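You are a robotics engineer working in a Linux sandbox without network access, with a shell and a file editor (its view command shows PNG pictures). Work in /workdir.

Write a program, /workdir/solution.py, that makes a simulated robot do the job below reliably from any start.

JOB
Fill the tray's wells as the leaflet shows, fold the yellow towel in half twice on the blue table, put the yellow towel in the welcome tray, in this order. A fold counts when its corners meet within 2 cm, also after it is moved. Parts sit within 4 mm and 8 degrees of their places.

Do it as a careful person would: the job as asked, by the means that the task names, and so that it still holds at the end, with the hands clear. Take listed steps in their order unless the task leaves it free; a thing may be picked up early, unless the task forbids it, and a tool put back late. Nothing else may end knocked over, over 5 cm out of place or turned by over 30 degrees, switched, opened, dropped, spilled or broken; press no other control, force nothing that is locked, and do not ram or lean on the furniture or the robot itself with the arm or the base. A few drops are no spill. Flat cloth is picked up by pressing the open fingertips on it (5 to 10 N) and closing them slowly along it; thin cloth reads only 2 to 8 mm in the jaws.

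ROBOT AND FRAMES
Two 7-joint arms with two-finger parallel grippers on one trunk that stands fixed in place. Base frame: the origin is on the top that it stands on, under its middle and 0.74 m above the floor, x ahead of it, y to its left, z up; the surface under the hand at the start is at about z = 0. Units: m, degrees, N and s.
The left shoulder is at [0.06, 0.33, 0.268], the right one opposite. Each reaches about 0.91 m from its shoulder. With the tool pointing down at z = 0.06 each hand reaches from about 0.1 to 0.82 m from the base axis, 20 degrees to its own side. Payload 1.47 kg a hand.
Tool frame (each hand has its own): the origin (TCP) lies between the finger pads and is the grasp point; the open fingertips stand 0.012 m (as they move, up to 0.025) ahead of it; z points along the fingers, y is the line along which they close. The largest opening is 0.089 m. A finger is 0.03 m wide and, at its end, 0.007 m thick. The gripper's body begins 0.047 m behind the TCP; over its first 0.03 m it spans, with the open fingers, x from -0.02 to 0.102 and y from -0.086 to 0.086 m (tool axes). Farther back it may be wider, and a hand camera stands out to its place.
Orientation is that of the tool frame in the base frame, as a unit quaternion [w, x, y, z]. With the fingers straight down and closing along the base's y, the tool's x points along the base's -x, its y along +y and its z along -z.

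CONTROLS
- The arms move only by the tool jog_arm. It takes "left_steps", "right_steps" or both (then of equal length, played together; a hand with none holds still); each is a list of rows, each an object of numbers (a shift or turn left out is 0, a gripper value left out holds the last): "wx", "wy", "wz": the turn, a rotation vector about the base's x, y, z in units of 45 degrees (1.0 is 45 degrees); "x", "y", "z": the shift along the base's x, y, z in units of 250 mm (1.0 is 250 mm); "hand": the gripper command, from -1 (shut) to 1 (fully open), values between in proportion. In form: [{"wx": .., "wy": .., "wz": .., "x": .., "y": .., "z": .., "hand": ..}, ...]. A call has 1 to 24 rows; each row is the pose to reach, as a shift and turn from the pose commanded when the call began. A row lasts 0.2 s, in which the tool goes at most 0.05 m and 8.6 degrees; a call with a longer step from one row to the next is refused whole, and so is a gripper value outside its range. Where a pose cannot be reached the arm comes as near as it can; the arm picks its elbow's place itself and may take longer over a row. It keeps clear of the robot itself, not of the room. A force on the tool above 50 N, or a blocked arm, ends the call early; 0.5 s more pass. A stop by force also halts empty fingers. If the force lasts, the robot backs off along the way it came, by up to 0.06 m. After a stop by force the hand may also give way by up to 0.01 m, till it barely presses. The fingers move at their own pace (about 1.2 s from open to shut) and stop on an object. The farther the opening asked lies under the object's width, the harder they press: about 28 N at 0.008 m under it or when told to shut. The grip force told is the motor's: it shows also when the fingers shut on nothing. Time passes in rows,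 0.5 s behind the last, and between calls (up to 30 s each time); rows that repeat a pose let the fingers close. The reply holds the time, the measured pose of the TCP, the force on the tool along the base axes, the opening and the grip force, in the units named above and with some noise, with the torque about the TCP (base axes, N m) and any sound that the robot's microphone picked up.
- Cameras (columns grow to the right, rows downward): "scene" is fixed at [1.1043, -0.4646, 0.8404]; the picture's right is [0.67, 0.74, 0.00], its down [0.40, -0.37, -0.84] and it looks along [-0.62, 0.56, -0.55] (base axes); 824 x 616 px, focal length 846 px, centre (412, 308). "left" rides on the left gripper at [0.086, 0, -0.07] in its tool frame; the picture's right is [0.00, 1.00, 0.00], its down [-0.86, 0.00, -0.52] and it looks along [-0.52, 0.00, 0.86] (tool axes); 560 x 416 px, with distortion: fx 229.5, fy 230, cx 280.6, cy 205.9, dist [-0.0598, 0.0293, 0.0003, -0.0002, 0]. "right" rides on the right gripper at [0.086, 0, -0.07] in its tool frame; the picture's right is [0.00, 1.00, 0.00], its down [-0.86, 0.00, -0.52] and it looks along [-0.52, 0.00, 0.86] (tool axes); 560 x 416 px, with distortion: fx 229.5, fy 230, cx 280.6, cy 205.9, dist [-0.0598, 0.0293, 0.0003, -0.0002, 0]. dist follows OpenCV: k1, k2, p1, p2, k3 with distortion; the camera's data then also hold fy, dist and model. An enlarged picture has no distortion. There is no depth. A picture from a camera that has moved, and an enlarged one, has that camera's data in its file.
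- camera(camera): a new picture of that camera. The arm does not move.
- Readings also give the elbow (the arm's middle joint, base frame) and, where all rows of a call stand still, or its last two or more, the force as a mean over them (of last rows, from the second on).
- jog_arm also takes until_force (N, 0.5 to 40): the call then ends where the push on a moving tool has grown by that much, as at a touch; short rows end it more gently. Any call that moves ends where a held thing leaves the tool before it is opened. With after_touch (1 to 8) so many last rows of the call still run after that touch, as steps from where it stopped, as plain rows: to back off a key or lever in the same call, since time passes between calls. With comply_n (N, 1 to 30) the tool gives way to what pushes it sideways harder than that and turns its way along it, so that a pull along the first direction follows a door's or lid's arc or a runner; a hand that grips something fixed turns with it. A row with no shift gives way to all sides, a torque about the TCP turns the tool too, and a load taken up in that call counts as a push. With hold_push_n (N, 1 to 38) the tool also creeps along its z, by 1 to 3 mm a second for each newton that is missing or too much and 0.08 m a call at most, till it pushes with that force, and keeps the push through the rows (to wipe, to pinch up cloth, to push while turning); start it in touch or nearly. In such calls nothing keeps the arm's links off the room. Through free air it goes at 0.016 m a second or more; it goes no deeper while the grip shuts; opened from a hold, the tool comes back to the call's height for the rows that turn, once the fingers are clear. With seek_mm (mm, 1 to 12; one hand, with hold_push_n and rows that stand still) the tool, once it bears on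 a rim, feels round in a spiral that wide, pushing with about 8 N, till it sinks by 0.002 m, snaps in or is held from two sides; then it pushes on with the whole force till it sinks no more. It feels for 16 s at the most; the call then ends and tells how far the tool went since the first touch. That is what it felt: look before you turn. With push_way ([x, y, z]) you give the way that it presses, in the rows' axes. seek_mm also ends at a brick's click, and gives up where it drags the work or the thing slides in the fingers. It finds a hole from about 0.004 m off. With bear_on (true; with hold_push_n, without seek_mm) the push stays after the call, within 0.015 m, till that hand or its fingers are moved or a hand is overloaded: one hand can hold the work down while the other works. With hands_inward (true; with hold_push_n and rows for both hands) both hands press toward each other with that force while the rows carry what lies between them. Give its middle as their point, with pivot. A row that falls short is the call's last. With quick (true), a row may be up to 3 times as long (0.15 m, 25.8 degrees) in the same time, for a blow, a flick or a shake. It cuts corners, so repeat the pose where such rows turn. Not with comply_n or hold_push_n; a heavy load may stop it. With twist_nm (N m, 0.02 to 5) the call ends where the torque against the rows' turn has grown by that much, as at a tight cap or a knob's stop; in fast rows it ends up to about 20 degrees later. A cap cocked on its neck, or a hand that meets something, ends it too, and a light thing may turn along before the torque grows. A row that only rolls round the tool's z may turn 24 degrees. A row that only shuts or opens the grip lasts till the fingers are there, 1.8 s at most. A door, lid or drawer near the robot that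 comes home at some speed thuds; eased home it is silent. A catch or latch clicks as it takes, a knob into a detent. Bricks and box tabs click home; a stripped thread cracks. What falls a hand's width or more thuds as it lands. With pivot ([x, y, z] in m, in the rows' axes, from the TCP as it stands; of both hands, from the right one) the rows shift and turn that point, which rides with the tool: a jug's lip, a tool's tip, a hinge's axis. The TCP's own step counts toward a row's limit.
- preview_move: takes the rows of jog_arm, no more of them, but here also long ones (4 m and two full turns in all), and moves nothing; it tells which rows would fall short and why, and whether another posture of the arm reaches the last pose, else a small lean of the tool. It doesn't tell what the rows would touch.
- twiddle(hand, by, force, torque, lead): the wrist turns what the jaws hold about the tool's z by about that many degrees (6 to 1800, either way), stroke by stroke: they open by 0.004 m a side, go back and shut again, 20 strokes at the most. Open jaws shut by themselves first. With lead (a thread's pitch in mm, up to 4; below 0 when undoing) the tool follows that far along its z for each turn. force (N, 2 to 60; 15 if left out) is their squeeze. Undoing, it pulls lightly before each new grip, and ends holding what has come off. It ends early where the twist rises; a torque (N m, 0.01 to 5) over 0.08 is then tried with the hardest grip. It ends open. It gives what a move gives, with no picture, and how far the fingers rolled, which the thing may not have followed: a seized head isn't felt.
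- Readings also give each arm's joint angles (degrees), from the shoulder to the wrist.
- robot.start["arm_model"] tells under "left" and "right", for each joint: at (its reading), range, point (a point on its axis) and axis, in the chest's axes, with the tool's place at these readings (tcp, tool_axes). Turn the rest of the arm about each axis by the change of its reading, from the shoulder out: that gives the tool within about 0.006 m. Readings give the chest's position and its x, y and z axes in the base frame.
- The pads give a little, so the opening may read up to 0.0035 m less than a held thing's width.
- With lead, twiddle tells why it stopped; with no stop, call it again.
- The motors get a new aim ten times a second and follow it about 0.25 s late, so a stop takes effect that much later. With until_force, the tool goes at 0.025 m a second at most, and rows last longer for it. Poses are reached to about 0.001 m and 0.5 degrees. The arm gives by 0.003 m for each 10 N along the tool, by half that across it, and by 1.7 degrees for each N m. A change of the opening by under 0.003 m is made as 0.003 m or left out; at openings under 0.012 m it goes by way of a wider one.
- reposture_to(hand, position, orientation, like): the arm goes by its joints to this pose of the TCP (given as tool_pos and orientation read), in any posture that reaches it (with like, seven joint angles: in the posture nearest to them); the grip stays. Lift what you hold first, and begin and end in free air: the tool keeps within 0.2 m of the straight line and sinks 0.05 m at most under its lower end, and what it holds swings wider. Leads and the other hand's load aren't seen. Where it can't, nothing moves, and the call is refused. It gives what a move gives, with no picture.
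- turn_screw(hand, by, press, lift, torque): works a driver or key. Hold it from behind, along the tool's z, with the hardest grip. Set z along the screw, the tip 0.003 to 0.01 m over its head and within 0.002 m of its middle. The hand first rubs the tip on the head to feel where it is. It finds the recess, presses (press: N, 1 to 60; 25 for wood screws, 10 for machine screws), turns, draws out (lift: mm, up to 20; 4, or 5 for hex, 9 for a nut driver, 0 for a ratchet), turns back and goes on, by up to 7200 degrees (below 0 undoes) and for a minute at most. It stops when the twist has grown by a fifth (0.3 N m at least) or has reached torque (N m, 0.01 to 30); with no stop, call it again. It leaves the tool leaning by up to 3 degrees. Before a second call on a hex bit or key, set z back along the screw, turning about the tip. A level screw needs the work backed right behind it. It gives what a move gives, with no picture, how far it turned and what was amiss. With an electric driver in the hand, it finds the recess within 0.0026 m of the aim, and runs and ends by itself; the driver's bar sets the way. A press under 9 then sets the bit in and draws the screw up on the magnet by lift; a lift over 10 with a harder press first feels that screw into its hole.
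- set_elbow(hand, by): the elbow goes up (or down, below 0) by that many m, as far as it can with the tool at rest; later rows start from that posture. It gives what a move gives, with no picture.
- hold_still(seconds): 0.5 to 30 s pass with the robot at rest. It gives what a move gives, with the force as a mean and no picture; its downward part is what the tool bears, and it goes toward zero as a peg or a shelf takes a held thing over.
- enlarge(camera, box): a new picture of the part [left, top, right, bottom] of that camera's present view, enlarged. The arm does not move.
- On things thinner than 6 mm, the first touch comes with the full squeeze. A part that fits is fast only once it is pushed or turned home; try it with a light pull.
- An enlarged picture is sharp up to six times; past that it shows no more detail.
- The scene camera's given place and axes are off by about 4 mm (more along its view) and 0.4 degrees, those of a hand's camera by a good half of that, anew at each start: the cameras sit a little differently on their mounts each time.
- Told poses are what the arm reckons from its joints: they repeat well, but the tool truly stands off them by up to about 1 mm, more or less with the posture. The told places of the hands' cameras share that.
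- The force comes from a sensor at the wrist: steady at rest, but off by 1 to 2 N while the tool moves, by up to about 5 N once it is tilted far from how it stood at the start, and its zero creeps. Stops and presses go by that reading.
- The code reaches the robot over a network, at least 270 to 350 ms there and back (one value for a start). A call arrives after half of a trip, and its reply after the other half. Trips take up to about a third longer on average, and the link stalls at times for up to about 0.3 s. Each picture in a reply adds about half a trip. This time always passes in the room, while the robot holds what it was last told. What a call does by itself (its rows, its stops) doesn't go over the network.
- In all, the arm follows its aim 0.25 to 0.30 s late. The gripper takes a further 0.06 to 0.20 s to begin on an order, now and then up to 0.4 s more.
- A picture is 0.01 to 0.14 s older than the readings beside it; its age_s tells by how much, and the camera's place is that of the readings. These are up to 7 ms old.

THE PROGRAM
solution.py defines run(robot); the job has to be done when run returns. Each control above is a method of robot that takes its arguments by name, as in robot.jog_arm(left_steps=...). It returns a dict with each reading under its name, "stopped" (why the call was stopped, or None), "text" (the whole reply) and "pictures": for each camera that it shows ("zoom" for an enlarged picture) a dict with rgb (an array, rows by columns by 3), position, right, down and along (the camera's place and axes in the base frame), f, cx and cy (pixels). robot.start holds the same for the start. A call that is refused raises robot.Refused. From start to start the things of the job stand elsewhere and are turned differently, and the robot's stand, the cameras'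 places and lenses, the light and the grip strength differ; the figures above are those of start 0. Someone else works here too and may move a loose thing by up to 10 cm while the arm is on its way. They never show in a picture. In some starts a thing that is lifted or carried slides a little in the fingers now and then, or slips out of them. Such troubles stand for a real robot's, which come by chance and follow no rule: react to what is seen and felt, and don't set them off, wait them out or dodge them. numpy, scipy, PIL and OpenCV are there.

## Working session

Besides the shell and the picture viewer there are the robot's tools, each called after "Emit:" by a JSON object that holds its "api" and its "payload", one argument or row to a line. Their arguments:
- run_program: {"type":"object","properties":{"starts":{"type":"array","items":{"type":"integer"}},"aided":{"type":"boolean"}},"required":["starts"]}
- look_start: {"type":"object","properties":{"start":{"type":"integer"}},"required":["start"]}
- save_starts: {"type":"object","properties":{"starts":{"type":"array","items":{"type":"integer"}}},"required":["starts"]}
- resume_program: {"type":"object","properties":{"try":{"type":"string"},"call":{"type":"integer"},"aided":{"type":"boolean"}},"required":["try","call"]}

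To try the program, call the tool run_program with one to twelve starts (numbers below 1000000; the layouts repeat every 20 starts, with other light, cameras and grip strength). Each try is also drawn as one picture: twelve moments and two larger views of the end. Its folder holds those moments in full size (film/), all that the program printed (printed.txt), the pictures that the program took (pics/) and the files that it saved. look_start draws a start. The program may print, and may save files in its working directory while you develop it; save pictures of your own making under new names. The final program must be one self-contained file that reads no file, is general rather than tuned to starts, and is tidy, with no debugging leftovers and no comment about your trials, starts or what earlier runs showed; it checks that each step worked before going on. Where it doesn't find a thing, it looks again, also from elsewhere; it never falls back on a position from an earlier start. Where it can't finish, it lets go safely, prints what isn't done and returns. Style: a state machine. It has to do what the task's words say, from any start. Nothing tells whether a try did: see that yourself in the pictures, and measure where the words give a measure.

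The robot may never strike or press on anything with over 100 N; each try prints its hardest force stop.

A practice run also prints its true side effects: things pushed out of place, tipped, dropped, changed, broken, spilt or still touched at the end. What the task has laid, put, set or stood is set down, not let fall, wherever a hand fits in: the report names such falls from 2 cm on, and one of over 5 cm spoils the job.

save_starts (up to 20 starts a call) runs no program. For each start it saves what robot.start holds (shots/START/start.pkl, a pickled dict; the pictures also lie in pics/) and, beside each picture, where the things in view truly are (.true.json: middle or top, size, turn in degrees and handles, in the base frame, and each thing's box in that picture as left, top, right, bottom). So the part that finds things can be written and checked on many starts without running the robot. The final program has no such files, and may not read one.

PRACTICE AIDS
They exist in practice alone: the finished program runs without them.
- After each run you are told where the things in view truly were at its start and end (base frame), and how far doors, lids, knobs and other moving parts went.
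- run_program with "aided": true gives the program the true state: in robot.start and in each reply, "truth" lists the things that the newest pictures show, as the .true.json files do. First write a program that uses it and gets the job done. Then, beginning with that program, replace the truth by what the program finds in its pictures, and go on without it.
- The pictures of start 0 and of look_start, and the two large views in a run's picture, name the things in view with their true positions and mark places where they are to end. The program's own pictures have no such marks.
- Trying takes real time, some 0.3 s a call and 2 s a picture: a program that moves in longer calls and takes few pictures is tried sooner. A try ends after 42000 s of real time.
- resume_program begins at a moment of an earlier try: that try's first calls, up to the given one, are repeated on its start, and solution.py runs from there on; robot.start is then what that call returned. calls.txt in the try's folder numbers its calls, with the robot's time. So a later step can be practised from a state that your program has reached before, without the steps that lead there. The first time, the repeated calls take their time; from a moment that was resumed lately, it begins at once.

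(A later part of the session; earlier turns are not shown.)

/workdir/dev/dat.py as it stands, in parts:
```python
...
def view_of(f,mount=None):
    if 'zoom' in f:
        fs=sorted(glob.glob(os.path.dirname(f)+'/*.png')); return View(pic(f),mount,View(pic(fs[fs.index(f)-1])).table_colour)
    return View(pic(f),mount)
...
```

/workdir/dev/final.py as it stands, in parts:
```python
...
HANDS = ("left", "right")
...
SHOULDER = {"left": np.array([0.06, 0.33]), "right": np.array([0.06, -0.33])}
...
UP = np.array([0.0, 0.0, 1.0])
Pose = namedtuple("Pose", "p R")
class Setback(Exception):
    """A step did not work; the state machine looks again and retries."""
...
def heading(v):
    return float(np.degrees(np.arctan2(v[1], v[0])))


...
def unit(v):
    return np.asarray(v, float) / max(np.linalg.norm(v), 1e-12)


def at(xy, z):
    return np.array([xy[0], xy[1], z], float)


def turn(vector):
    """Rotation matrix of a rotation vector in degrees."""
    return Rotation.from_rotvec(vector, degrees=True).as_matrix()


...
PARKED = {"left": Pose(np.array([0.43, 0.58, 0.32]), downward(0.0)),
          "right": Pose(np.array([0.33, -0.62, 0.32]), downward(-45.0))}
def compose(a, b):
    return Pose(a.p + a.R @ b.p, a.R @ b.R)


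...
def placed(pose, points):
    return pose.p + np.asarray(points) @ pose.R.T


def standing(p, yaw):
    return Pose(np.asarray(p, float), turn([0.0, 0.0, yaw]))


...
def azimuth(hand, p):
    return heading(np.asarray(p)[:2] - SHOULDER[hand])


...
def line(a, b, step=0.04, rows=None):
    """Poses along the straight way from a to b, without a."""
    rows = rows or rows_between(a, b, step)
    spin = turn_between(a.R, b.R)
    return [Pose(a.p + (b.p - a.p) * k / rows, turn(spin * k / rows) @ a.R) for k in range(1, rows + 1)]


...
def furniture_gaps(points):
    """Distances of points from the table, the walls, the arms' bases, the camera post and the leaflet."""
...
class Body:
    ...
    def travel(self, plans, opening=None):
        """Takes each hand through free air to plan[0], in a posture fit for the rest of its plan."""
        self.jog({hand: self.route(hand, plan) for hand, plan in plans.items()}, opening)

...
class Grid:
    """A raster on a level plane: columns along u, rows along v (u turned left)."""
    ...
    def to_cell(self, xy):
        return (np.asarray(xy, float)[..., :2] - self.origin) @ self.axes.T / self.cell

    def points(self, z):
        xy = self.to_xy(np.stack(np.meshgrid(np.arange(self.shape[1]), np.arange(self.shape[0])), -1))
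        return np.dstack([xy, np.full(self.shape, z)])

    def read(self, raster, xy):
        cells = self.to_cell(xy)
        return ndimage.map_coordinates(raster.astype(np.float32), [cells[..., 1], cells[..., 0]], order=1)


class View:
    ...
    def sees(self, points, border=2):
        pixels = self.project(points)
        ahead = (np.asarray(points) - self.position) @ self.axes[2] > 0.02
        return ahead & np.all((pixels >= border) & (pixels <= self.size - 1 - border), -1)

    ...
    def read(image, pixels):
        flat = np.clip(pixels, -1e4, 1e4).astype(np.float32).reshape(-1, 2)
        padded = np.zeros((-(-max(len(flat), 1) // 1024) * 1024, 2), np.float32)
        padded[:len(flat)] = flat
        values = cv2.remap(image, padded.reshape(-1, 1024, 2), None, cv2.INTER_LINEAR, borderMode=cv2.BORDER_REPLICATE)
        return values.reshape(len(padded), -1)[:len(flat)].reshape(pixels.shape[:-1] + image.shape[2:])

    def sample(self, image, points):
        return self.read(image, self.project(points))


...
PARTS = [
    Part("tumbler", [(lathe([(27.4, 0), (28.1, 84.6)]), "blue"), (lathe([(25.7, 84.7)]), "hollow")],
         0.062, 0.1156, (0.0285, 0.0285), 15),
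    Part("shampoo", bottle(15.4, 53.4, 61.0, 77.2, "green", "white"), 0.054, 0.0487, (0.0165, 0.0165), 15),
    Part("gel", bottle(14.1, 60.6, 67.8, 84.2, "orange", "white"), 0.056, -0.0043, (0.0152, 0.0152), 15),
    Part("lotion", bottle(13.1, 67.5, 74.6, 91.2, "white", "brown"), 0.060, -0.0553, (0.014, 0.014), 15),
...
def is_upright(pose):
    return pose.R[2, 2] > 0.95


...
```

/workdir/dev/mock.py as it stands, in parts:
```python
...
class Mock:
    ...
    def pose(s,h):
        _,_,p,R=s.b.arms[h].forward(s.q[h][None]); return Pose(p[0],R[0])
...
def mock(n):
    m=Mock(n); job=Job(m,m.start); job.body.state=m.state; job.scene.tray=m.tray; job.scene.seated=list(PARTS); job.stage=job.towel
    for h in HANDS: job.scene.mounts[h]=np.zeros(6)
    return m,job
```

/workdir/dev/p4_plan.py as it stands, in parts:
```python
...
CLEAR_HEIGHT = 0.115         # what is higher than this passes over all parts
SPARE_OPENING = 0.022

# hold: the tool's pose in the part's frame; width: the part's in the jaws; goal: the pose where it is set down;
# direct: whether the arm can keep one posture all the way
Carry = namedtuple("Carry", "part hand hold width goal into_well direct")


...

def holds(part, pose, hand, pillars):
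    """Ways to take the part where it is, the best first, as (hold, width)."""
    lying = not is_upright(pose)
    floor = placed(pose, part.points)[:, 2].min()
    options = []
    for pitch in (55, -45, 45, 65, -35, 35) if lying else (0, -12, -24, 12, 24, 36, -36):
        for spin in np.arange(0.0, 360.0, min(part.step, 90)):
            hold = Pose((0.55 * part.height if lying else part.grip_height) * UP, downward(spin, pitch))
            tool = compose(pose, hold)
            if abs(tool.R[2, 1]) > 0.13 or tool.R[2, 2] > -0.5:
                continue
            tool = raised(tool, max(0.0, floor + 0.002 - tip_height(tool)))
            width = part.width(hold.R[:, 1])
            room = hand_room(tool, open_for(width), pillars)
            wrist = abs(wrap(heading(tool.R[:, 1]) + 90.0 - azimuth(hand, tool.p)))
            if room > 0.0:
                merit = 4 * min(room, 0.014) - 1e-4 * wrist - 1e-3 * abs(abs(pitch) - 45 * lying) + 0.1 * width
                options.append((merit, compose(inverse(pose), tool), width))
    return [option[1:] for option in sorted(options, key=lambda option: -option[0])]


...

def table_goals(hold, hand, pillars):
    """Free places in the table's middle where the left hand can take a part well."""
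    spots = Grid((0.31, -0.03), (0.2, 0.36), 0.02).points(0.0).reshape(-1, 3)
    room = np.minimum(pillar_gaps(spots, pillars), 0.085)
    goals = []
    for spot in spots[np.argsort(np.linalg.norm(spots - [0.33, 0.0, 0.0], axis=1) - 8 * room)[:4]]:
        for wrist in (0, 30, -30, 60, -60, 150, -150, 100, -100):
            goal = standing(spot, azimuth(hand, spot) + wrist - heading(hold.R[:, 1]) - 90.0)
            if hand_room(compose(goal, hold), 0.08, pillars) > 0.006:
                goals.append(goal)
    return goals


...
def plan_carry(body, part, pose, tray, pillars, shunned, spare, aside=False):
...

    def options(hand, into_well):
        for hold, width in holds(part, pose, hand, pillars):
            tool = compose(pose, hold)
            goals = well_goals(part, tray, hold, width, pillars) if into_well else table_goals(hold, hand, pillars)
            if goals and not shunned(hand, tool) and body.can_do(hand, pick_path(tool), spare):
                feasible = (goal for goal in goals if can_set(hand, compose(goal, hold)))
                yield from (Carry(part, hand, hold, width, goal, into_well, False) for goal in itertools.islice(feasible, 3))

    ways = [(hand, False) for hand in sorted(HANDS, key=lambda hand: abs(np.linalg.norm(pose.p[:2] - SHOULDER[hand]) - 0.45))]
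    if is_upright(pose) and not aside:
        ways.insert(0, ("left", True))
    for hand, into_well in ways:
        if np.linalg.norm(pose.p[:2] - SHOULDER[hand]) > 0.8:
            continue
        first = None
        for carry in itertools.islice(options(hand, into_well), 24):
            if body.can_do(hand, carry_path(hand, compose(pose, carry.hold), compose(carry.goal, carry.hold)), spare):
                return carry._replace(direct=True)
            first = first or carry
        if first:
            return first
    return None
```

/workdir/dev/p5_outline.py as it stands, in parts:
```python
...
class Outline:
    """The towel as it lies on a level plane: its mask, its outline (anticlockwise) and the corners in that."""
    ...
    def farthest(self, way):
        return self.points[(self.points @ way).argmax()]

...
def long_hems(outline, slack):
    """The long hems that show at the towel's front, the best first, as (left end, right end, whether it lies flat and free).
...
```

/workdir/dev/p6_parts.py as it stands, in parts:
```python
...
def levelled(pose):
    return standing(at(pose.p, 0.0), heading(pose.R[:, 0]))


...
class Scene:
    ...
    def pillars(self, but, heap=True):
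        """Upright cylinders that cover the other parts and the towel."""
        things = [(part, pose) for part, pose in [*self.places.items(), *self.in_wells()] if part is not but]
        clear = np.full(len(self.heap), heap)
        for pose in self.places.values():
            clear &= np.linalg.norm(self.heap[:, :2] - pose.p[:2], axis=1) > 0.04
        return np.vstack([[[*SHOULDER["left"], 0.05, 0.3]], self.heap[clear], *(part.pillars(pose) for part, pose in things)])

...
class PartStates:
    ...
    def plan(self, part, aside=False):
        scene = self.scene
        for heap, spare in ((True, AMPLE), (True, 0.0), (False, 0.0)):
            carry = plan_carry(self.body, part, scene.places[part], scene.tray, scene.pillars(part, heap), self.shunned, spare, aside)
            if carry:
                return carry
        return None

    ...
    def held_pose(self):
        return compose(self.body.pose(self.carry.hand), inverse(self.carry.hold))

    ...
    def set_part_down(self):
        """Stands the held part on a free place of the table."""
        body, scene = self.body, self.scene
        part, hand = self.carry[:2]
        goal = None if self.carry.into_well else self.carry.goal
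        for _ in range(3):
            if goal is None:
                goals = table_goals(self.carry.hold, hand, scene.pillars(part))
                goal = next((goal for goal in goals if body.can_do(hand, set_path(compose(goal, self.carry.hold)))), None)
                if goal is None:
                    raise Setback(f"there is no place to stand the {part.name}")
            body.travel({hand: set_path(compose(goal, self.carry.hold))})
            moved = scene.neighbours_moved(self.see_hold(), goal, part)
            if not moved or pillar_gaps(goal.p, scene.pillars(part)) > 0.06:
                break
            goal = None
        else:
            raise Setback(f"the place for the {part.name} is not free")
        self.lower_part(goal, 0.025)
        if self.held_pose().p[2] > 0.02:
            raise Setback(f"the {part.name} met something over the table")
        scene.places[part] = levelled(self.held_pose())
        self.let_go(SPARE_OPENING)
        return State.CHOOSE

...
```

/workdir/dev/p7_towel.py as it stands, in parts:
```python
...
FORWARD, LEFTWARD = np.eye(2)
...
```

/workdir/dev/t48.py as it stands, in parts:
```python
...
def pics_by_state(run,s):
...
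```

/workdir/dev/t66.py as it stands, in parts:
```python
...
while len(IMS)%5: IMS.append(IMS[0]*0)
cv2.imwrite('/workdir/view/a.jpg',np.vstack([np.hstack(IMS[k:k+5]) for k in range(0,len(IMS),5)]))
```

```bash
cd /workdir/dev; python3 - <<'EOF'
s=open('p4_plan.py').read()
s=s.replace('''SPARE_OPENING = 0.022
''','''SPARE_OPENING = 0.022
# The tool's pitches against a part's axis: to take it standing, to stand it up, and to lay it down elsewhere
FROM_ABOVE = (0, -12, -24, 12, 24, 36, -36)
SLANTED = (55, -45, 45, 65, -35, 35)
CROSSWISE = (80, -80, 95, -95, 115, -115, 140, -140)
''')
s=s.replace('''def holds(part, pose, hand, pillars):''','''def holds(part, pose, hand, pillars, pitches):''')
s=s.replace('''    for pitch in (55, -45, 45, 65, -35, 35) if lying else (0, -12, -24, 12, 24, 36, -36):''','''    for pitch in pitches:''')
s=s.replace('''def table_goals(hold, hand, pillars):
    """Free places in the table's middle where the left hand can take a part well."""
''','''def resting(part, hold):
    """The part at rest over the origin: standing if the fingers then point down, else lying."""
    lying = [turn(angle * unit(at(hold.R[:, 1], 0.0))) for angle in (90, -90)]
    R = np.eye(3) if hold.R[2, 2] < -0.3 else min(lying, key=lambda R: (R @ hold.R)[2, 2])
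    return Pose(at(-R @ part.middle, -(part.points @ R[2]).min()), R)


def table_goals(part, hold, hand, pillars):
    """Free places in the table's middle where the left hand can take a part well."""
    rest = resting(part, hold)
''')
s=s.replace('''            goal = standing(spot, azimuth(hand, spot) + wrist - heading(hold.R[:, 1]) - 90.0)
''','''            goal = compose(standing(spot, azimuth(hand, spot) + wrist - heading(hold.R[:, 1]) - 90.0), rest)
''')
s=s.replace('''    def options(hand, into_well):
        for hold, width in holds(part, pose, hand, pillars):''','''    def options(hand, into_well, pitches):
        for hold, width in holds(part, pose, hand, pillars, pitches):''')
s=s.replace("else table_goals(hold, hand, pillars)","else table_goals(part, hold, hand, pillars)")
s=s.replace('''    ways = [(hand, False) for hand in sorted(HANDS, key=lambda hand: abs(np.linalg.norm(pose.p[:2] - SHOULDER[hand]) - 0.45))]
    if is_upright(pose) and not aside:
        ways.insert(0, ("left", True))
    for hand, into_well in ways:''','''    hands = sorted(HANDS, key=lambda hand: abs(np.linalg.norm(pose.p[:2] - SHOULDER[hand]) - 0.45))
    ways = [(hand, False, pitches) for pitches in ([FROM_ABOVE] if is_upright(pose) else [SLANTED, CROSSWISE]) for hand in hands]
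    if is_upright(pose) and not aside:
        ways.insert(0, ("left", True, FROM_ABOVE))
    for hand, into_well, pitches in ways:''')
s=s.replace("options(hand, into_well), 24)","options(hand, into_well, pitches), 24)")
open('p4_plan.py','w').write(s)
s=open('p6_parts.py').read()
s=s.replace("table_goals(self.carry.hold, hand, scene.pillars(part))","table_goals(part, self.carry.hold, hand, scene.pillars(part))")
s=s.replace('''        if self.held_pose().p[2] > 0.02:
            raise Setback(f"the {part.name} met something over the table")
        scene.places[part] = levelled(self.held_pose())
''','''        if self.held_pose().p[2] > goal.p[2] + 0.02:
            raise Setback(f"the {part.name} met something over the table")
        scene.places[part] = levelled(self.held_pose()) if is_upright(goal) else goal
''')
s=s.replace('"""Stands the held part on a free place of the table."""','"""Sets the held part down on a free place of the table."""').replace("there is no place to stand the","there is no place to set down the")
open('p6_parts.py','w').write(s)
EOF
cat > t68.py <<'EOF'
from mock import *
import sys,time
m,job=mock(3); sc=job.scene; sc.seated=PARTS[:3]; P=job.parts; body=job.body
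for h in HANDS:
    body.travel({h:[PARKED[h]]})
part=PARTS[3]
def lying(xy,yaw): 
    R=turn([0,0,yaw])@turn([0,90,0]); return Pose(at(xy,part.half[0])-R@part.middle,R)
def code(xy,yaw):
    sc.places={part:lying(xy,yaw)}
    if (furniture_gaps(placed(sc.places[part],part.skin)+0.05*UP)<0.0).any(): return '#'
    c=P.plan(part)
    if c is None: return '.'
    return c.hand[0].upper() if is_upright(c.goal) else c.hand[0]
if __name__=='__main__':
  if sys.argv[1]=='one':
    for yaw in range(-38,320,45):
        t=time.time(); print(yaw,code((0.08,0.134),yaw),round(time.time()-t,1))
  else:
    for x in eval(sys.argv[1]):
        print('%5.2f'%x,' '.join(''.join(code((x,y),yaw) for yaw in (0,90,180,270,45,135)) for y in eval(sys.argv[2])),flush=True)
EOF
python3 t68.py one
```

```text
-38 R 0.1
7 R 0.1
52 r 1.1
97 r 0.3
142 r 0.5
187 R 0.4
232 l 0.3
277 l 0.5
```

```bash
cd /workdir/dev; (python3 t68.py "[-0.1,-0.04,0.02,0.08]" "[-0.6,-0.48,-0.2,-0.14,-0.08,0,0.08,0.14,0.2,0.26,0.33,0.42]" > o0.txt &) ; python3 t68.py "[0.14,0.2,0.3,0.48]" "[-0.6,-0.48,-0.33,-0.2,-0.08,0,0.08,0.14,0.2,0.26,0.33,0.42,0.8,0.95]"; sleep 20; cat o0.txt
```

```text
 0.14 RrRRRR RrrRrr #.#.#. LRrrLR LLLlLl LLlRLl RrRRRr RrRRRr RllLll R.lL.l #.#.#. LLllL. LLlLLL LllLll
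 0.20 RRRRRR RrrRRr LLlRLl LLllLL LLLLLL LLlRLL RRRRRL RrRRRr RrrRRr RrrRRr RLrRLr LlllLL LLLLLL LlLLll
 0.30 RRRRRR RRRRRr RRrRRL LLrLLR LLLLLL LLLRLL RRRRRR RRRRRR RRlRRR RLlLLl LLlLLl LLlLLL LLLLLL llLLll
 0.48 RRRRRR RRRRRR RRRRRR RRRRRR RRRRRR LRLLRR LLLLLL LLLLLL LLLLLL LLLLLL LLLLLL LLLLLL llLLlL .l.Ll.
-0.10 R.r.rr .....r ...... L.l... .....l ...... ....R. R.r... ...... ...... ...... ######
-0.04 RRrRrr .rrR.r ....L. Lll..l .l.L.. #.#.## .R.r.. R.r.r. ...... ...... ...... ######
```

```bash
cd /workdir/dev; sleep 45; cat o0.txt; grep -c "left the tool" /workdir/runs/*/printed.txt | grep -v ":0" | cut -d/ -f4,5
```

```text
-0.10 R.r.rr .....r ...... L.l... .....l ...... ....R. R.r... ...... ...... ...... ######
-0.04 RRrRrr .rrR.r ....L. Lll..l .l.L.. #.#.## .R.r.. R.r.r. ...... ...... ...... ######
 0.02 RrRRrR RrRRrr ....R. L.l.ll .#.#.. ###### .#.#.R R.r.rr ...... .#.##. ###### #.#.##
 0.08 RrRRRR RrrRrr RRrrRR LrlrLr Llll.l #.#.## RrrrR. Rrrlrr LllLll .#.#.# ###### .#.#L.
008_start1/printed.txt:2
011_start2/printed.txt:1
011_start5/printed.txt:1
011_start8/printed.txt:1
011_start9/printed.txt:2
013_start1/printed.txt:1
022_start1/printed.txt:1
030_start18/printed.txt:2
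030_start7/printed.txt:2
031_start1/printed.txt:1
037_start7/printed.txt:3
037_start8/printed.txt:3
037_start9/printed.txt:1
044_start23/printed.txt:3
045_start30/printed.txt:1
045_start35/printed.txt:2
056_start39/printed.txt:1
056_start43/printed.txt:5
```

```bash
cd /workdir/dev; cat x30.py; cat dbg.py; sed -n 228,246p /workdir/runs/056_start43/calls.txt | cut -c1-150
```

```text
from go import *
from x26 import layers
def run(robot):
    s,job=resumed(robot); T=job.towel; body=job.body
    order=np.argsort(np.array(s.thing('towel')['own_corners'])[:,2]); T.hem_side=side=-1
    T.packet=Rectangle(np.array([0.425,T.centre+0.17]),FORWARD,0.257,0.165,1.0)
    state=State.CHECK_PACKET
    try:
      T.measure_packet(0.012); T.packet_is_untidy(0.0,'test'); print(layers(s,T,order,side))
      for k in range(12):
        s.log('#',state.name,s.n); nxt=job.step(state); print(s.n,state.name,'>',nxt.name,round(time.time()-s.t0))
        if state is State.CHECK_STOWED: print(layers(s,T,order,side))
        if state is State.LIFT_OUT: s.camera(camera='scene'); break
        if nxt is State.DONE: nxt=State.VIEW_TOWEL
        state=nxt
    except Exception: print(traceback.format_exc()[-900:])
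import time, numpy as np, pickle, json, os
class Spy:
    """dev wrapper: logs every call to log.txt, keeps truth"""
    def __init__(s,robot):
        s._r=robot; s.start=robot.start; s.Refused=robot.Refused; s.t0=time.time(); s.f=open('log.txt','w'); s.truth={}; s.n=0; s.last=robot.start; s._tr(robot.start); s.lastpic=None
    def _tr(s,r):
        for t in r.get('truth') or []: s.truth[t['name']]=t
    def thing(s,n): return next(t for k,t in s.truth.items() if n in k)
    def log(s,*a): print(*a,file=s.f,flush=True)
    def __getattr__(s,name):
        def f(**k):
            s.n+=1
            d={a:(len(v) if a.endswith('steps') else v) for a,v in k.items() if a not in('like','orientation','position')}
            try: r=getattr(s._r,name)(**k)
            except s.Refused as e: s.log(s.n,name,d,'REFUSED',e); raise
            s._tr(r); x=''
            if 'left_tool_pos' in r:
                s.last=r
                for h in ('left','right'):
                    if h+'_steps' in k or k.get('hand')==h: x+=f" |{h[0]} {r[h+'_tool_pos']} o={r[h+'_opening']} F={r[h+'_ft_force']} e={r[h+'_elbow'][0]:.2f}"
            ex=[l[:150] for l in r['text'].split('\n') if any(w in l for w in ['reach','sound','heard','short','stopped','first touch','hardest'])]
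            s.log(f"{s.n} t={s.last['t']:.0f}/{time.time()-s.t0:.0f}",name,d,x,*ex)
            if r.get('pictures') and r.get('truth'):
                import glob
                fs=sorted(glob.glob('pics/*.png'))
                if fs: json.dump(r['truth'],open(fs[-1].replace('.png','.true.json'),'w'))
            if s.corner_zoom and name=='camera' and k['camera']!='scene': s.zoom_corner(k['camera'],r)
            if s.watch and name=='jog_arm': s.zoom(s.last[s.watch+'_tool_pos'])
            return r
        return f
    corner_zoom=False
    def zoom_corner(s,cam,r):
        from p2_view import View
        try: C=np.array(s.thing('towel')['own_corners'])
        except StopIteration: return
        v=View(r['pictures'][cam]); d=np.linalg.norm(C-v.position,axis=1); p=C[d<d.min()+0.05].mean(0)
        if d.min()<0.26 and v.sees(p,30):
            c=np.clip(v.project(p),[72,54],[488,362]); s.enlarge(camera=cam,box=[int(c[0]-72),int(c[1]-54),int(c[0]+72),int(c[1]+54)])
    watch=None; scene=None; half=0.15
    def zoom(s,p,half=None):
        from p2_view import View
        if s.scene is None: s.scene=View(s.camera(camera='scene')['pictures']['scene'])
        v=s.scene; p=np.array(p)-[0,0,0.03]; c=v.project(p); h=(half or s.half)*v.focal[0]/np.linalg.norm(p-v.position)
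        c=np.clip(c,[h*4/3,h],[824-h*4/3,616-h])
        s.enlarge(camera='scene',box=[int(c[0]-h*4/3),int(c[1]-h),int(c[0]+h*4/3),int(c[1]+h)])
        try: s.log('[C',(np.array(s.thing('towel')['own_corners'])*1000).round().astype(int).tolist())
        except StopIteration: pass
    def towel(s,m='',cam='scene',show=True):
        s.camera(camera=cam); t=s.thing('towel'); C=np.array(t['own_corners'])
        msg=f"[{s.last['t']:.0f}/{time.time()-s.t0:.0f}] {m} C={(C*1000).round().astype(int).tolist()} open={t['lies_open']} top={t['top_z']} o={s.last['left_opening']},{s.last['right_opening']}"
        s.log(msg)
        if show: print(msg,flush=True)
        return C
228 425.6 s jog_arm
229 425.9 s preview_move
230 428.8 s jog_arm
231 430.1 s hold_still
232 431.8 s jog_arm
233 432.9 s jog_arm
234 433.2 s preview_move
235 436.3 s jog_arm
236 436.6 s camera
237 437.9 s preview_move
238 439.6 s jog_arm
239 439.9 s camera
240 443.7 s jog_arm
241 445.7 s reposture_to
242 446.1 s preview_move
243 450.0 s jog_arm
244 450.3 s camera
245 452.2 s preview_move
246 454.0 s jog_arm
```

```bash
cd /workdir/dev; for s in 38 39 40 41 42; do echo $s $(grep "^#" /workdir/runs/056_start$s/log.txt | awk '{print $2}' | sed -n '/VIEW_TOWEL/,$p' | grep -v VIEW_TOWEL | tr '\n' ' '); cat /workdir/runs/056_start$s/printed.txt | cut -c1-120; done; ls t5*.py t6*.py; head -30 t63.py t64.py t65.py
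```

```text
38 DRAW_OUT DRAW_OUT SPREAD SPREAD FIRST_FOLD CHECK_STRIP SECOND_FOLD CHECK_PACKET SLIDE CHECK_PACKET STOW CHECK_STOWED CHECK_WELLS
After the first fold the corners lie about 0.3 cm apart.
After the first fold the corners lie about 0.6 cm apart.
After the second fold the corners lie about 0.6 cm apart.
After the way into the tray the corners lie about 0.0 cm apart.
The wells are filled, and the towel lies folded in the tray.
39 DRAW_OUT DRAW_OUT DRAW_OUT SPREAD DRAW_OUT SPREAD FIRST_FOLD CHECK_STRIP SECOND_FOLD CHECK_PACKET DRAW_OUT DRAW_OUT SPREAD SPREAD SPREAD SPREAD DRAW_OUT SPREAD DRAW_OUT SPREAD SPREAD FIRST_FOLD CHECK_STRIP SECOND_FOLD CHECK_PACKET SLIDE CHECK_PACKET SLIDE CHECK_PACKET STOW CHECK_STOWED LIFT_OUT DRAW_OUT SPREAD SPREAD RECOVER SPREAD
After the first fold the corners lie about 0.0 cm apart.
After the first fold the corners lie about 0.6 cm apart.
After the second fold the corners lie about 1.9 cm apart.
After the first fold the corners lie about 0.0 cm apart.
After the first fold the corners lie about 0.4 cm apart.
After the second fold the corners lie about 1.5 cm apart.
After the second fold the corners lie about 1.7 cm apart.
After the way into the tray the corners lie about 3.9 cm apart.
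SPREAD: stopped in row 3 (right hand): the held thing left the tool
Stopped, since the time is up. Not done: the towel is not folded twice; the towel is not in the tray.
40 DRAW_OUT DRAW_OUT DRAW_OUT DRAW_OUT SPREAD SPREAD DRAW_OUT SPREAD SPREAD SPREAD FIRST_FOLD DRAW_OUT SPREAD DRAW_OUT SPREAD DRAW_OUT SPREAD DRAW_OUT SPREAD SPREAD DRAW_OUT SPREAD SPREAD FIRST_FOLD CHECK_STRIP SECOND_FOLD CHECK_PACKET SLIDE CHECK_PACKET STOW CHECK_STOWED CHECK_WELLS
After the first fold the corners lie about 0.0 cm apart.
After the first fold the corners lie about 0.4 cm apart.
After the second fold the corners lie about 1.5 cm apart.
After the way into the tray the corners lie about 0.8 cm apart.
The wells are filled, and the towel lies folded in the tray.
41 DRAW_OUT DRAW_OUT SPREAD DRAW_OUT SPREAD SPREAD DRAW_OUT SPREAD SPREAD FIRST_FOLD CHECK_STRIP SECOND_FOLD CHECK_PACKET SLIDE CHECK_PACKET SLIDE CHECK_PACKET STOW CHECK_STOWED CHECK_WELLS
After the first fold the corners lie about 0.0 cm apart.
After the first fold the corners lie about 1.0 cm apart.
After the second fold the corners lie about 0.8 cm apart.
After the second fold the corners lie about 0.8 cm apart.
After the way into the tray the corners lie about 1.9 cm apart.
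The wells are filled, and the towel lies folded in the tray.
42 DRAW_OUT DRAW_OUT SPREAD DRAW_OUT SPREAD SPREAD FIRST_FOLD CHECK_STRIP SECOND_FOLD CHECK_PACKET SLIDE CHECK_PACKET STOW CHECK_STOWED CHECK_WELLS
TAKE: the jaws did not close on the tumbler
After the first fold the corners lie about 0.2 cm apart.
After the first fold the corners lie about 0.9 cm apart.
After the second fold the corners lie about 1.0 cm apart.
After the way into the tray the corners lie about 0.6 cm apart.
The wells are filled, and the towel lies folded in the tray.
t5.py
t50.py
t51.py
t52.py
t53.py
t54.py
t55.py
t56.py
t57.py
t58.py
t59.py
t6.py
t60.py
t61.py
t62.py
t63.py
t64.py
t65.py
t66.py
t67.py
t68.py
==> t63.py <==
from mock import *
import traceback
m,job=mock(10); T=job.towel; c=T.centre; b=job.body
m.rect=(standing([0.375,c,0],90),np.array([0.25,0.078]),0.006); st=State.CHECK_STRIP
for k in range(12):
    if st is State.LIFT_OUT:
        try: T.lift_towel_out()
        except Setback: print(traceback.format_exc()[-700:]); print(b.pose('left').p,b.joints('left').round(),c)
        arm=b.arm('left'); way=way_in('left',T.trail_path('left')); G=arm.good_postures(way,b.joints('left')); print(G.round()); print(way[0].p,arm.margin(b.joints('left')[None]))
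        for g in G: print(arm.joint_route(b.joints('left'),g) is not None)
        break
    nxt=job.step(st)
    if st is State.SECOND_FOLD and nxt is State.CHECK_PACKET: m.rect=(standing([0.375,c+0.125,0],90),np.array([0.129,0.082]),0.012)
    if st is State.SLIDE and nxt is State.CHECK_PACKET: m.rect=(standing(at(T.packet.middle,0),0),np.array([0.129,0.082]),0.012)
    if st is State.STOW and nxt is State.CHECK_STOWED: m.rect=(standing(at(T.packet.middle,0),heading(T.packet.along)),np.array([0.129,0.082]),0.018)
    st=State.VIEW_TOWEL if nxt is State.CHECK_WELLS else nxt

==> t64.py <==
from mock import *
import p7_towel
m,job=mock(10); T=job.towel; b=job.body; job.scene.park('right'); job.scene.park('left')
for c in (0,-0.02,-0.04,-0.06):
  type(T).centre=c
  for h in HANDS:
    arm=b.arm(h,alone=True); way=way_in(h,T.trail_path(h)); q=arm.postures(way[0]); print(c,h,np.sort(arm.trace(q,way[1:])[1])[::-1][:5].round(3),end=' ')
  print()

==> t65.py <==
from t60 import *
TH=float(os.environ.get('TH',0.0125)); OP=int(os.environ.get('OP',8))
def spread2(view, corner, floor, top, dbg=None):
    inward=unit(sum(corner.sides)); grid=Grid(corner.p+0.015*inward,(0.08,0.08),0.00025,heading(inward)-45); spots=grid.points(top)
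    tones=view.sample(view.tones,spots); depth=(spots[...,:2]-corner.p)@inward
    cloth=(view.sample(view.colour('yellow'),spots)>0.5)&(tones[...,2]>np.median(tones[depth>0.03,2])-1.0)
    cloth=ndimage.binary_fill_holes(largest_blob(cv2.morphologyEx(cloth.astype(np.uint8),cv2.MORPH_CLOSE,disc(4))))
    fine,coarse=(np.stack(np.gradient(cv2.GaussianBlur(tones,(0,0),blur),axis=(0,1))) for blur in (1.5,8))
    contrast=np.sqrt((((fine-coarse)*[0.6,0,1])**2).sum((0,3)))
    edges=contrast>max(TH,float(os.environ.get('K',3))*np.median(contrast[cloth&view.sees(spots)]))
    faces,count=ndimage.label(cv2.morphologyEx((cloth&~edges).astype(np.uint8),cv2.MORPH_OPEN,disc(OP)))
    face=faces==1+np.argmax(ndimage.sum(np.exp(depth/0.006),faces,np.arange(count)+1))
    T=spots[face][depth[face].argmin(),:2]-0.003*inward
    smooth=(cv2.GaussianBlur(cloth.astype(np.float32),(0,0),2)>0.5).astype(np.uint8)
    ring=grid.to_xy(max(cv2.findContours(smooth,cv2.RETR_EXTERNAL,cv2.CHAIN_APPROX_NONE)[0],key=len)[::-1,0])
    ahead,behind=np.roll(ring,-14,0)-ring,ring-np.roll(ring,14,0)
    bends=np.degrees(np.arctan2((left_of(behind)*ahead).sum(1),(behind*ahead).sum(1)))
    tips=list(ring[(bends>int(os.environ.get('B',45)))&(bends==ndimage.maximum_filter1d(bends,15,mode='wrap'))&(np.linalg.norm(ring-corner.p,axis=1)<0.035)])+[ring[(ring@inward).argmin()]]
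    P=np.array([T]+[t if np.linalg.norm(t-T)<0.004 else view.on_level(view.project(at(t,top)),floor+LAYER)[:2] for t in tips])
    if dbg is not None:
        im=view.sample(view.rgb,spots)[...,::-1].clip(0,255).astype(np.uint8).copy(); im[edges]=im[edges]*0.7+np.array([76,0,0]); im[face]=im[face]*0.8+np.array([0,50,0])
        for t in tips: cv2.circle(im,tuple(grid.to_cell(t).round().astype(int).tolist()),5,(0,0,0),1)
        cv2.circle(im,tuple(grid.to_cell(T).round().astype(int).tolist()),6,(255,0,255),2)
        for c in dbg['c']:
            r=c-view.position; q=view.position+r*(top-view.position[2])/r[2]; cv2.circle(im,tuple(grid.to_cell(q).round().astype(int).tolist()),3,(0,0,255),-1)
        dbg['im']=im
    return float(np.linalg.norm(P[:,None]-P,axis=2).max())
if __name__=='__main__':
    seen=set(); out={2:[],4:[]}; bad=[]
    for o in sorted(S,key=lambda o:(len(o['c']),spread(o['c']))):
```

```bash
cd /workdir/dev; cat t44.py | head -20; cat > t69.py <<'EOF'
from t48 import *
run=sys.argv[1]; ims=[]
for s in eval(sys.argv[2]):
    L=pics_by_state(run,s); hangs=0; drawn=False
    for (st,fs),(nx,_) in zip(L,L[1:]):
        if st=='VIEW_TOWEL' and len(fs)>=2:
            vs=[view_of(f) for f in fs]; o=Outline(vs); g=Grid((0.33,-0.02),(0.8,0.46),0.002,-90); P=g.points(0.004)
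            d=[np.where(v.sees(P),np.linalg.norm(P-v.position,axis=2),9) for v in vs]; im=np.zeros(g.shape+(3,),np.uint8)
            for k,v in enumerate(vs): m=(np.argmin(d,0)==k); im[m]=v.sample(v.rgb,P)[m][:,::-1].clip(0,255)
            c=lambda p:tuple(g.to_cell(p).round().astype(int).tolist())
            for k in o.corners: cv2.circle(im,c(k.p),4,(0,int(255*k.quality),255-int(255*k.quality)),1)
            H=long_hems(o,0.095 if hangs==1 else 0.045) if hangs<4 else []
            if H: cv2.line(im,c(H[0][0]),c(H[0][1]),(255,0,255),1)
            elif nx=='SPREAD': cv2.line(im,c(o.farthest(LEFTWARD)),c(o.farthest(-LEFTWARD)),(255,0,0),1)
            im=im[::-1].copy(); cv2.putText(im,f'{s} {len(ims)} {nx[:6]} h{hangs} a{o.area:.3f}',(5,15),0,0.5,(255,255,255),1); ims.append(im)
            hangs=0 if nx=='DRAW_OUT' else hangs+1
        if st=='CHECK_PACKET' and nx=='VIEW_TOWEL': hangs=4
while len(ims)%4: ims.append(ims[0]*0)
cv2.imwrite('/workdir/view/a.jpg',np.vstack([np.hstack(ims[k:k+4]) for k in range(0,len(ims),4)]))
EOF
python3 t69.py 056 "[40]"
```

```text
from t27 import *
from p7_towel import *
def overviews(run,s):
    d=f'/workdir/runs/{run}_start{s}'; fs=[f for f in sorted(glob.glob(d+'/pics/*.png')) if not os.path.basename(f).startswith('000')]; k=-1; out=[]; st=None
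    for l in open(d+'/log.txt'):
        w=l.split()
        if w[0]=='#': st=w[1]; cur=[]
        if len(w)>2 and w[2] in('camera','enlarge'):
            k+=1
            if w[2]=='camera' and st=='VIEW_TOWEL':
                cur.append(fs[k])
                if len(cur)==2: out.append(cur)
    return out
def top(fl,fr,s,size=(0.56,0.84),cell=0.002):
    g=Grid((0.31,0.03),size,cell); V=[view_of(fl,mounts_for(s)),view_of(fr)]
    a,b=topview(V[0],g,ticks=0),topview(V[1],g,ticks=0); Y=g.points(0)[...,1]; im=np.where((Y>0.0)[...,None],a,b).copy()
    o=Outline(V); t=thing(fr,'towel') or thing(fl,'towel')
    P=lambda p:tuple(int(round(c)) for c in g.to_cell(p))
    for c in o.corners: cv2.circle(im,P(c.p),4,(0,int(255*c.quality),0) if c.quality>0.25 else (0,0,0),1,cv2.LINE_AA)
    H=long_hems(o)
```

View /workdir/view/a.jpg

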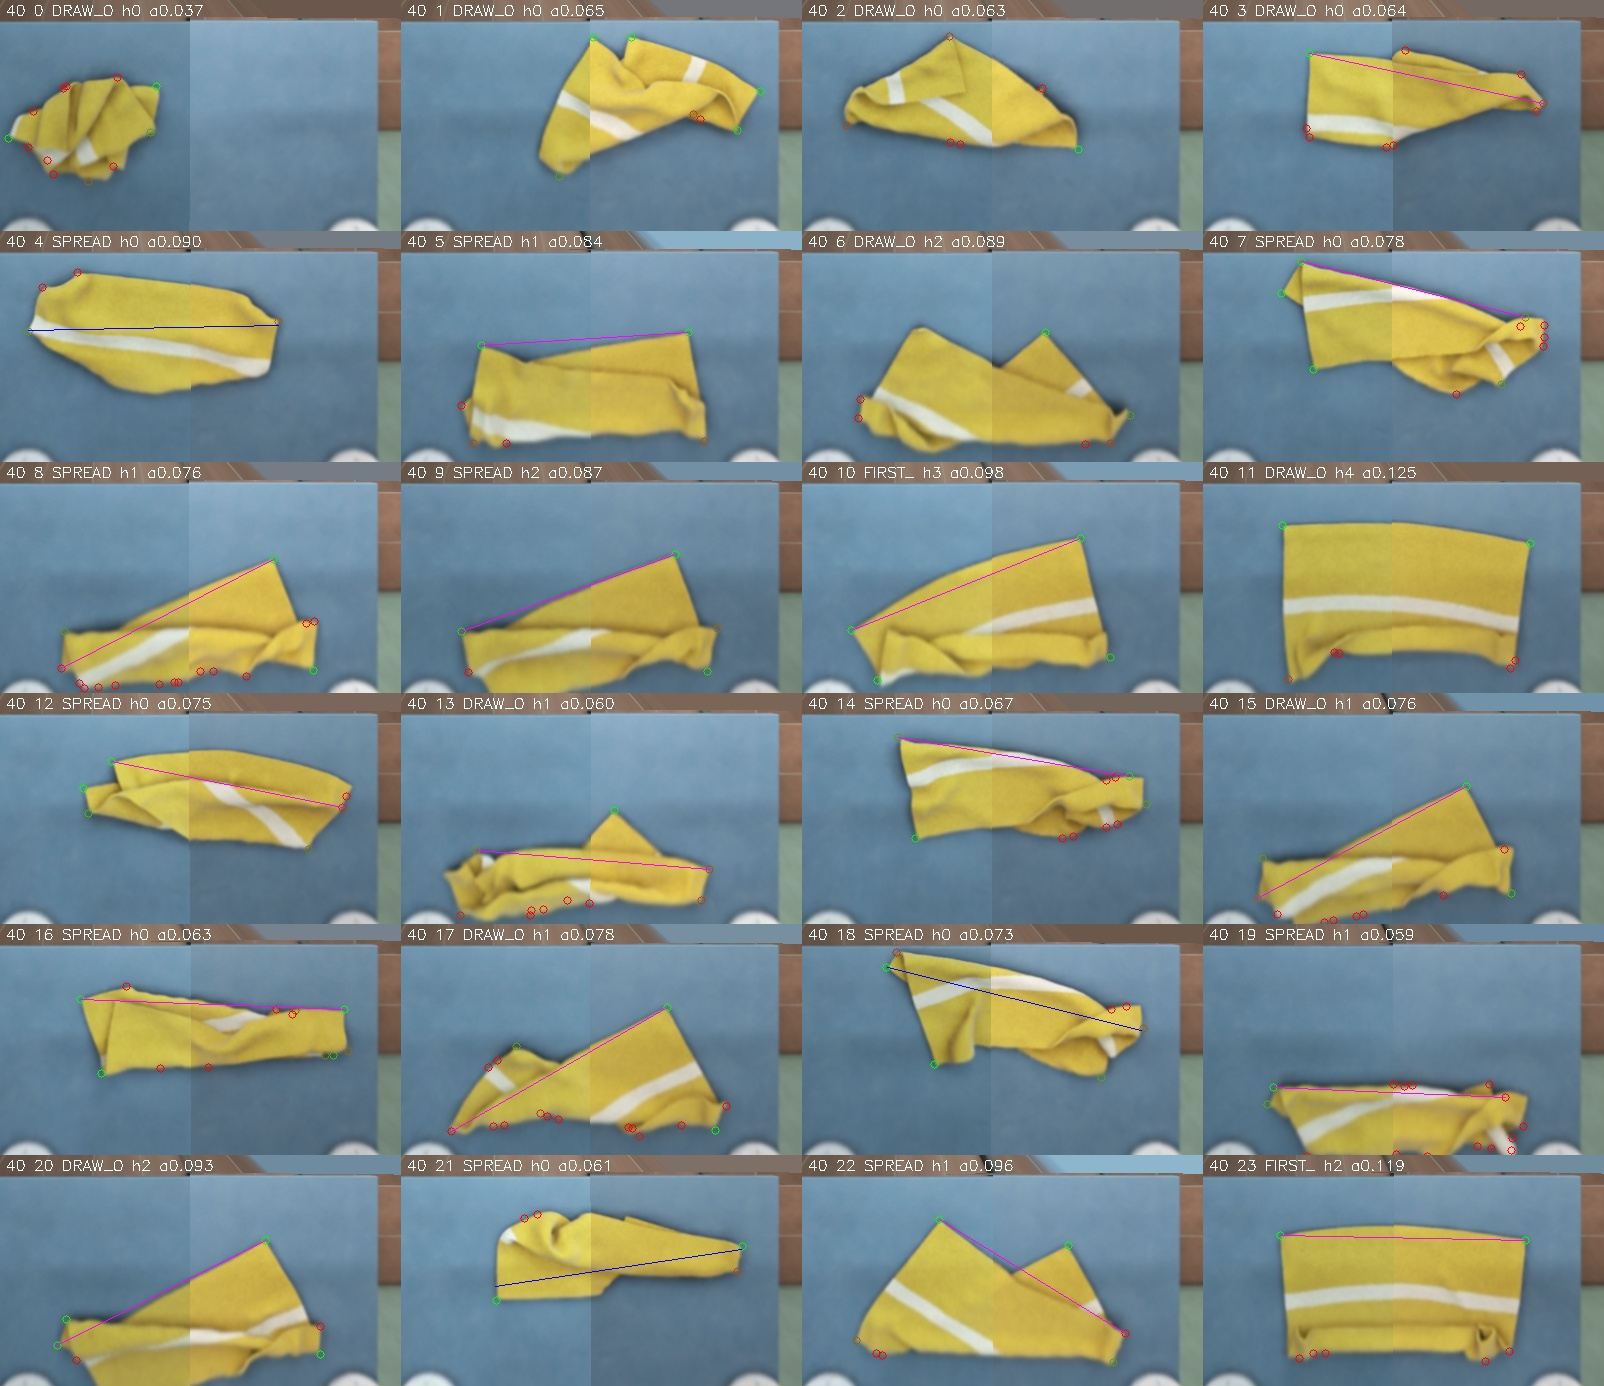

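```bash
cd /workdir/dev; cat > t70.py <<'EOF'
from t48 import *
L=[fs for st,fs in pics_by_state('056',40) if st=='VIEW_TOWEL']
fs=L[6]; vs=[view_of(f) for f in fs]; o=Outline(vs)
print([(k.p.round(3),round(k.quality,2)) for k in o.corners]); print(o.points[~o.real].round(3)[::3])
cv2.imwrite('/workdir/view/a.jpg',np.hstack([cv2.imread(f) for f in fs]+[cv2.resize((o.known*100+o.mask*155).astype(np.uint8)[100:650],(283,416))[...,None].repeat(3,2)]))
EOF
python3 t70.py
```

```text
[(array([ 0.192, -0.275]), 0.62), (array([ 0.358, -0.106]), 1.0), (array([0.224, 0.263]), 0.01), (array([0.186, 0.268]), 0.0), (array([ 0.134, -0.187]), 0.0), (array([ 0.135, -0.237]), 0.23)]
[]
```

View /workdir/view/a.jpg

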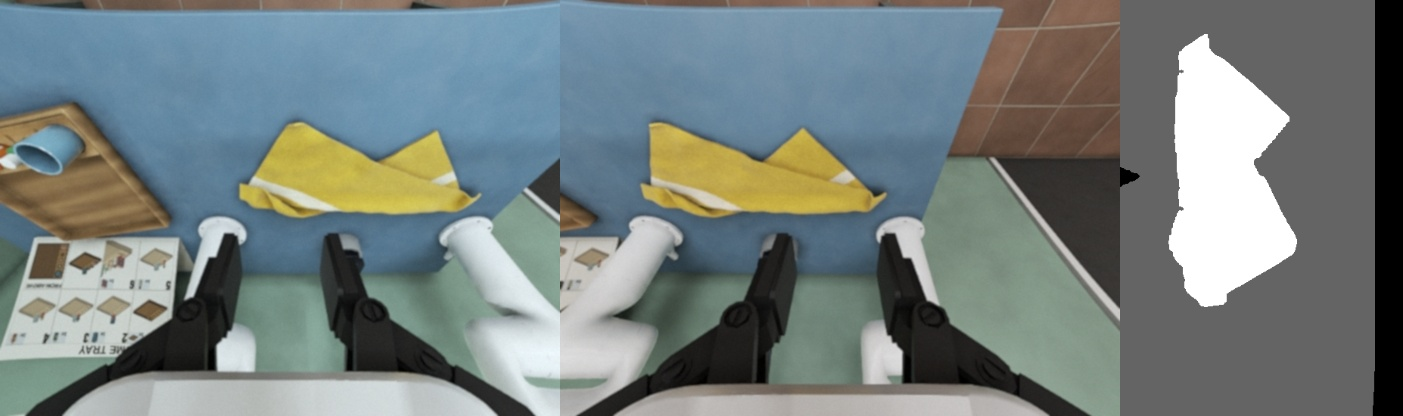

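```bash
cd /workdir/dev; python3 t69.py 056 "[39,41]"
```

```text
(no output)
```

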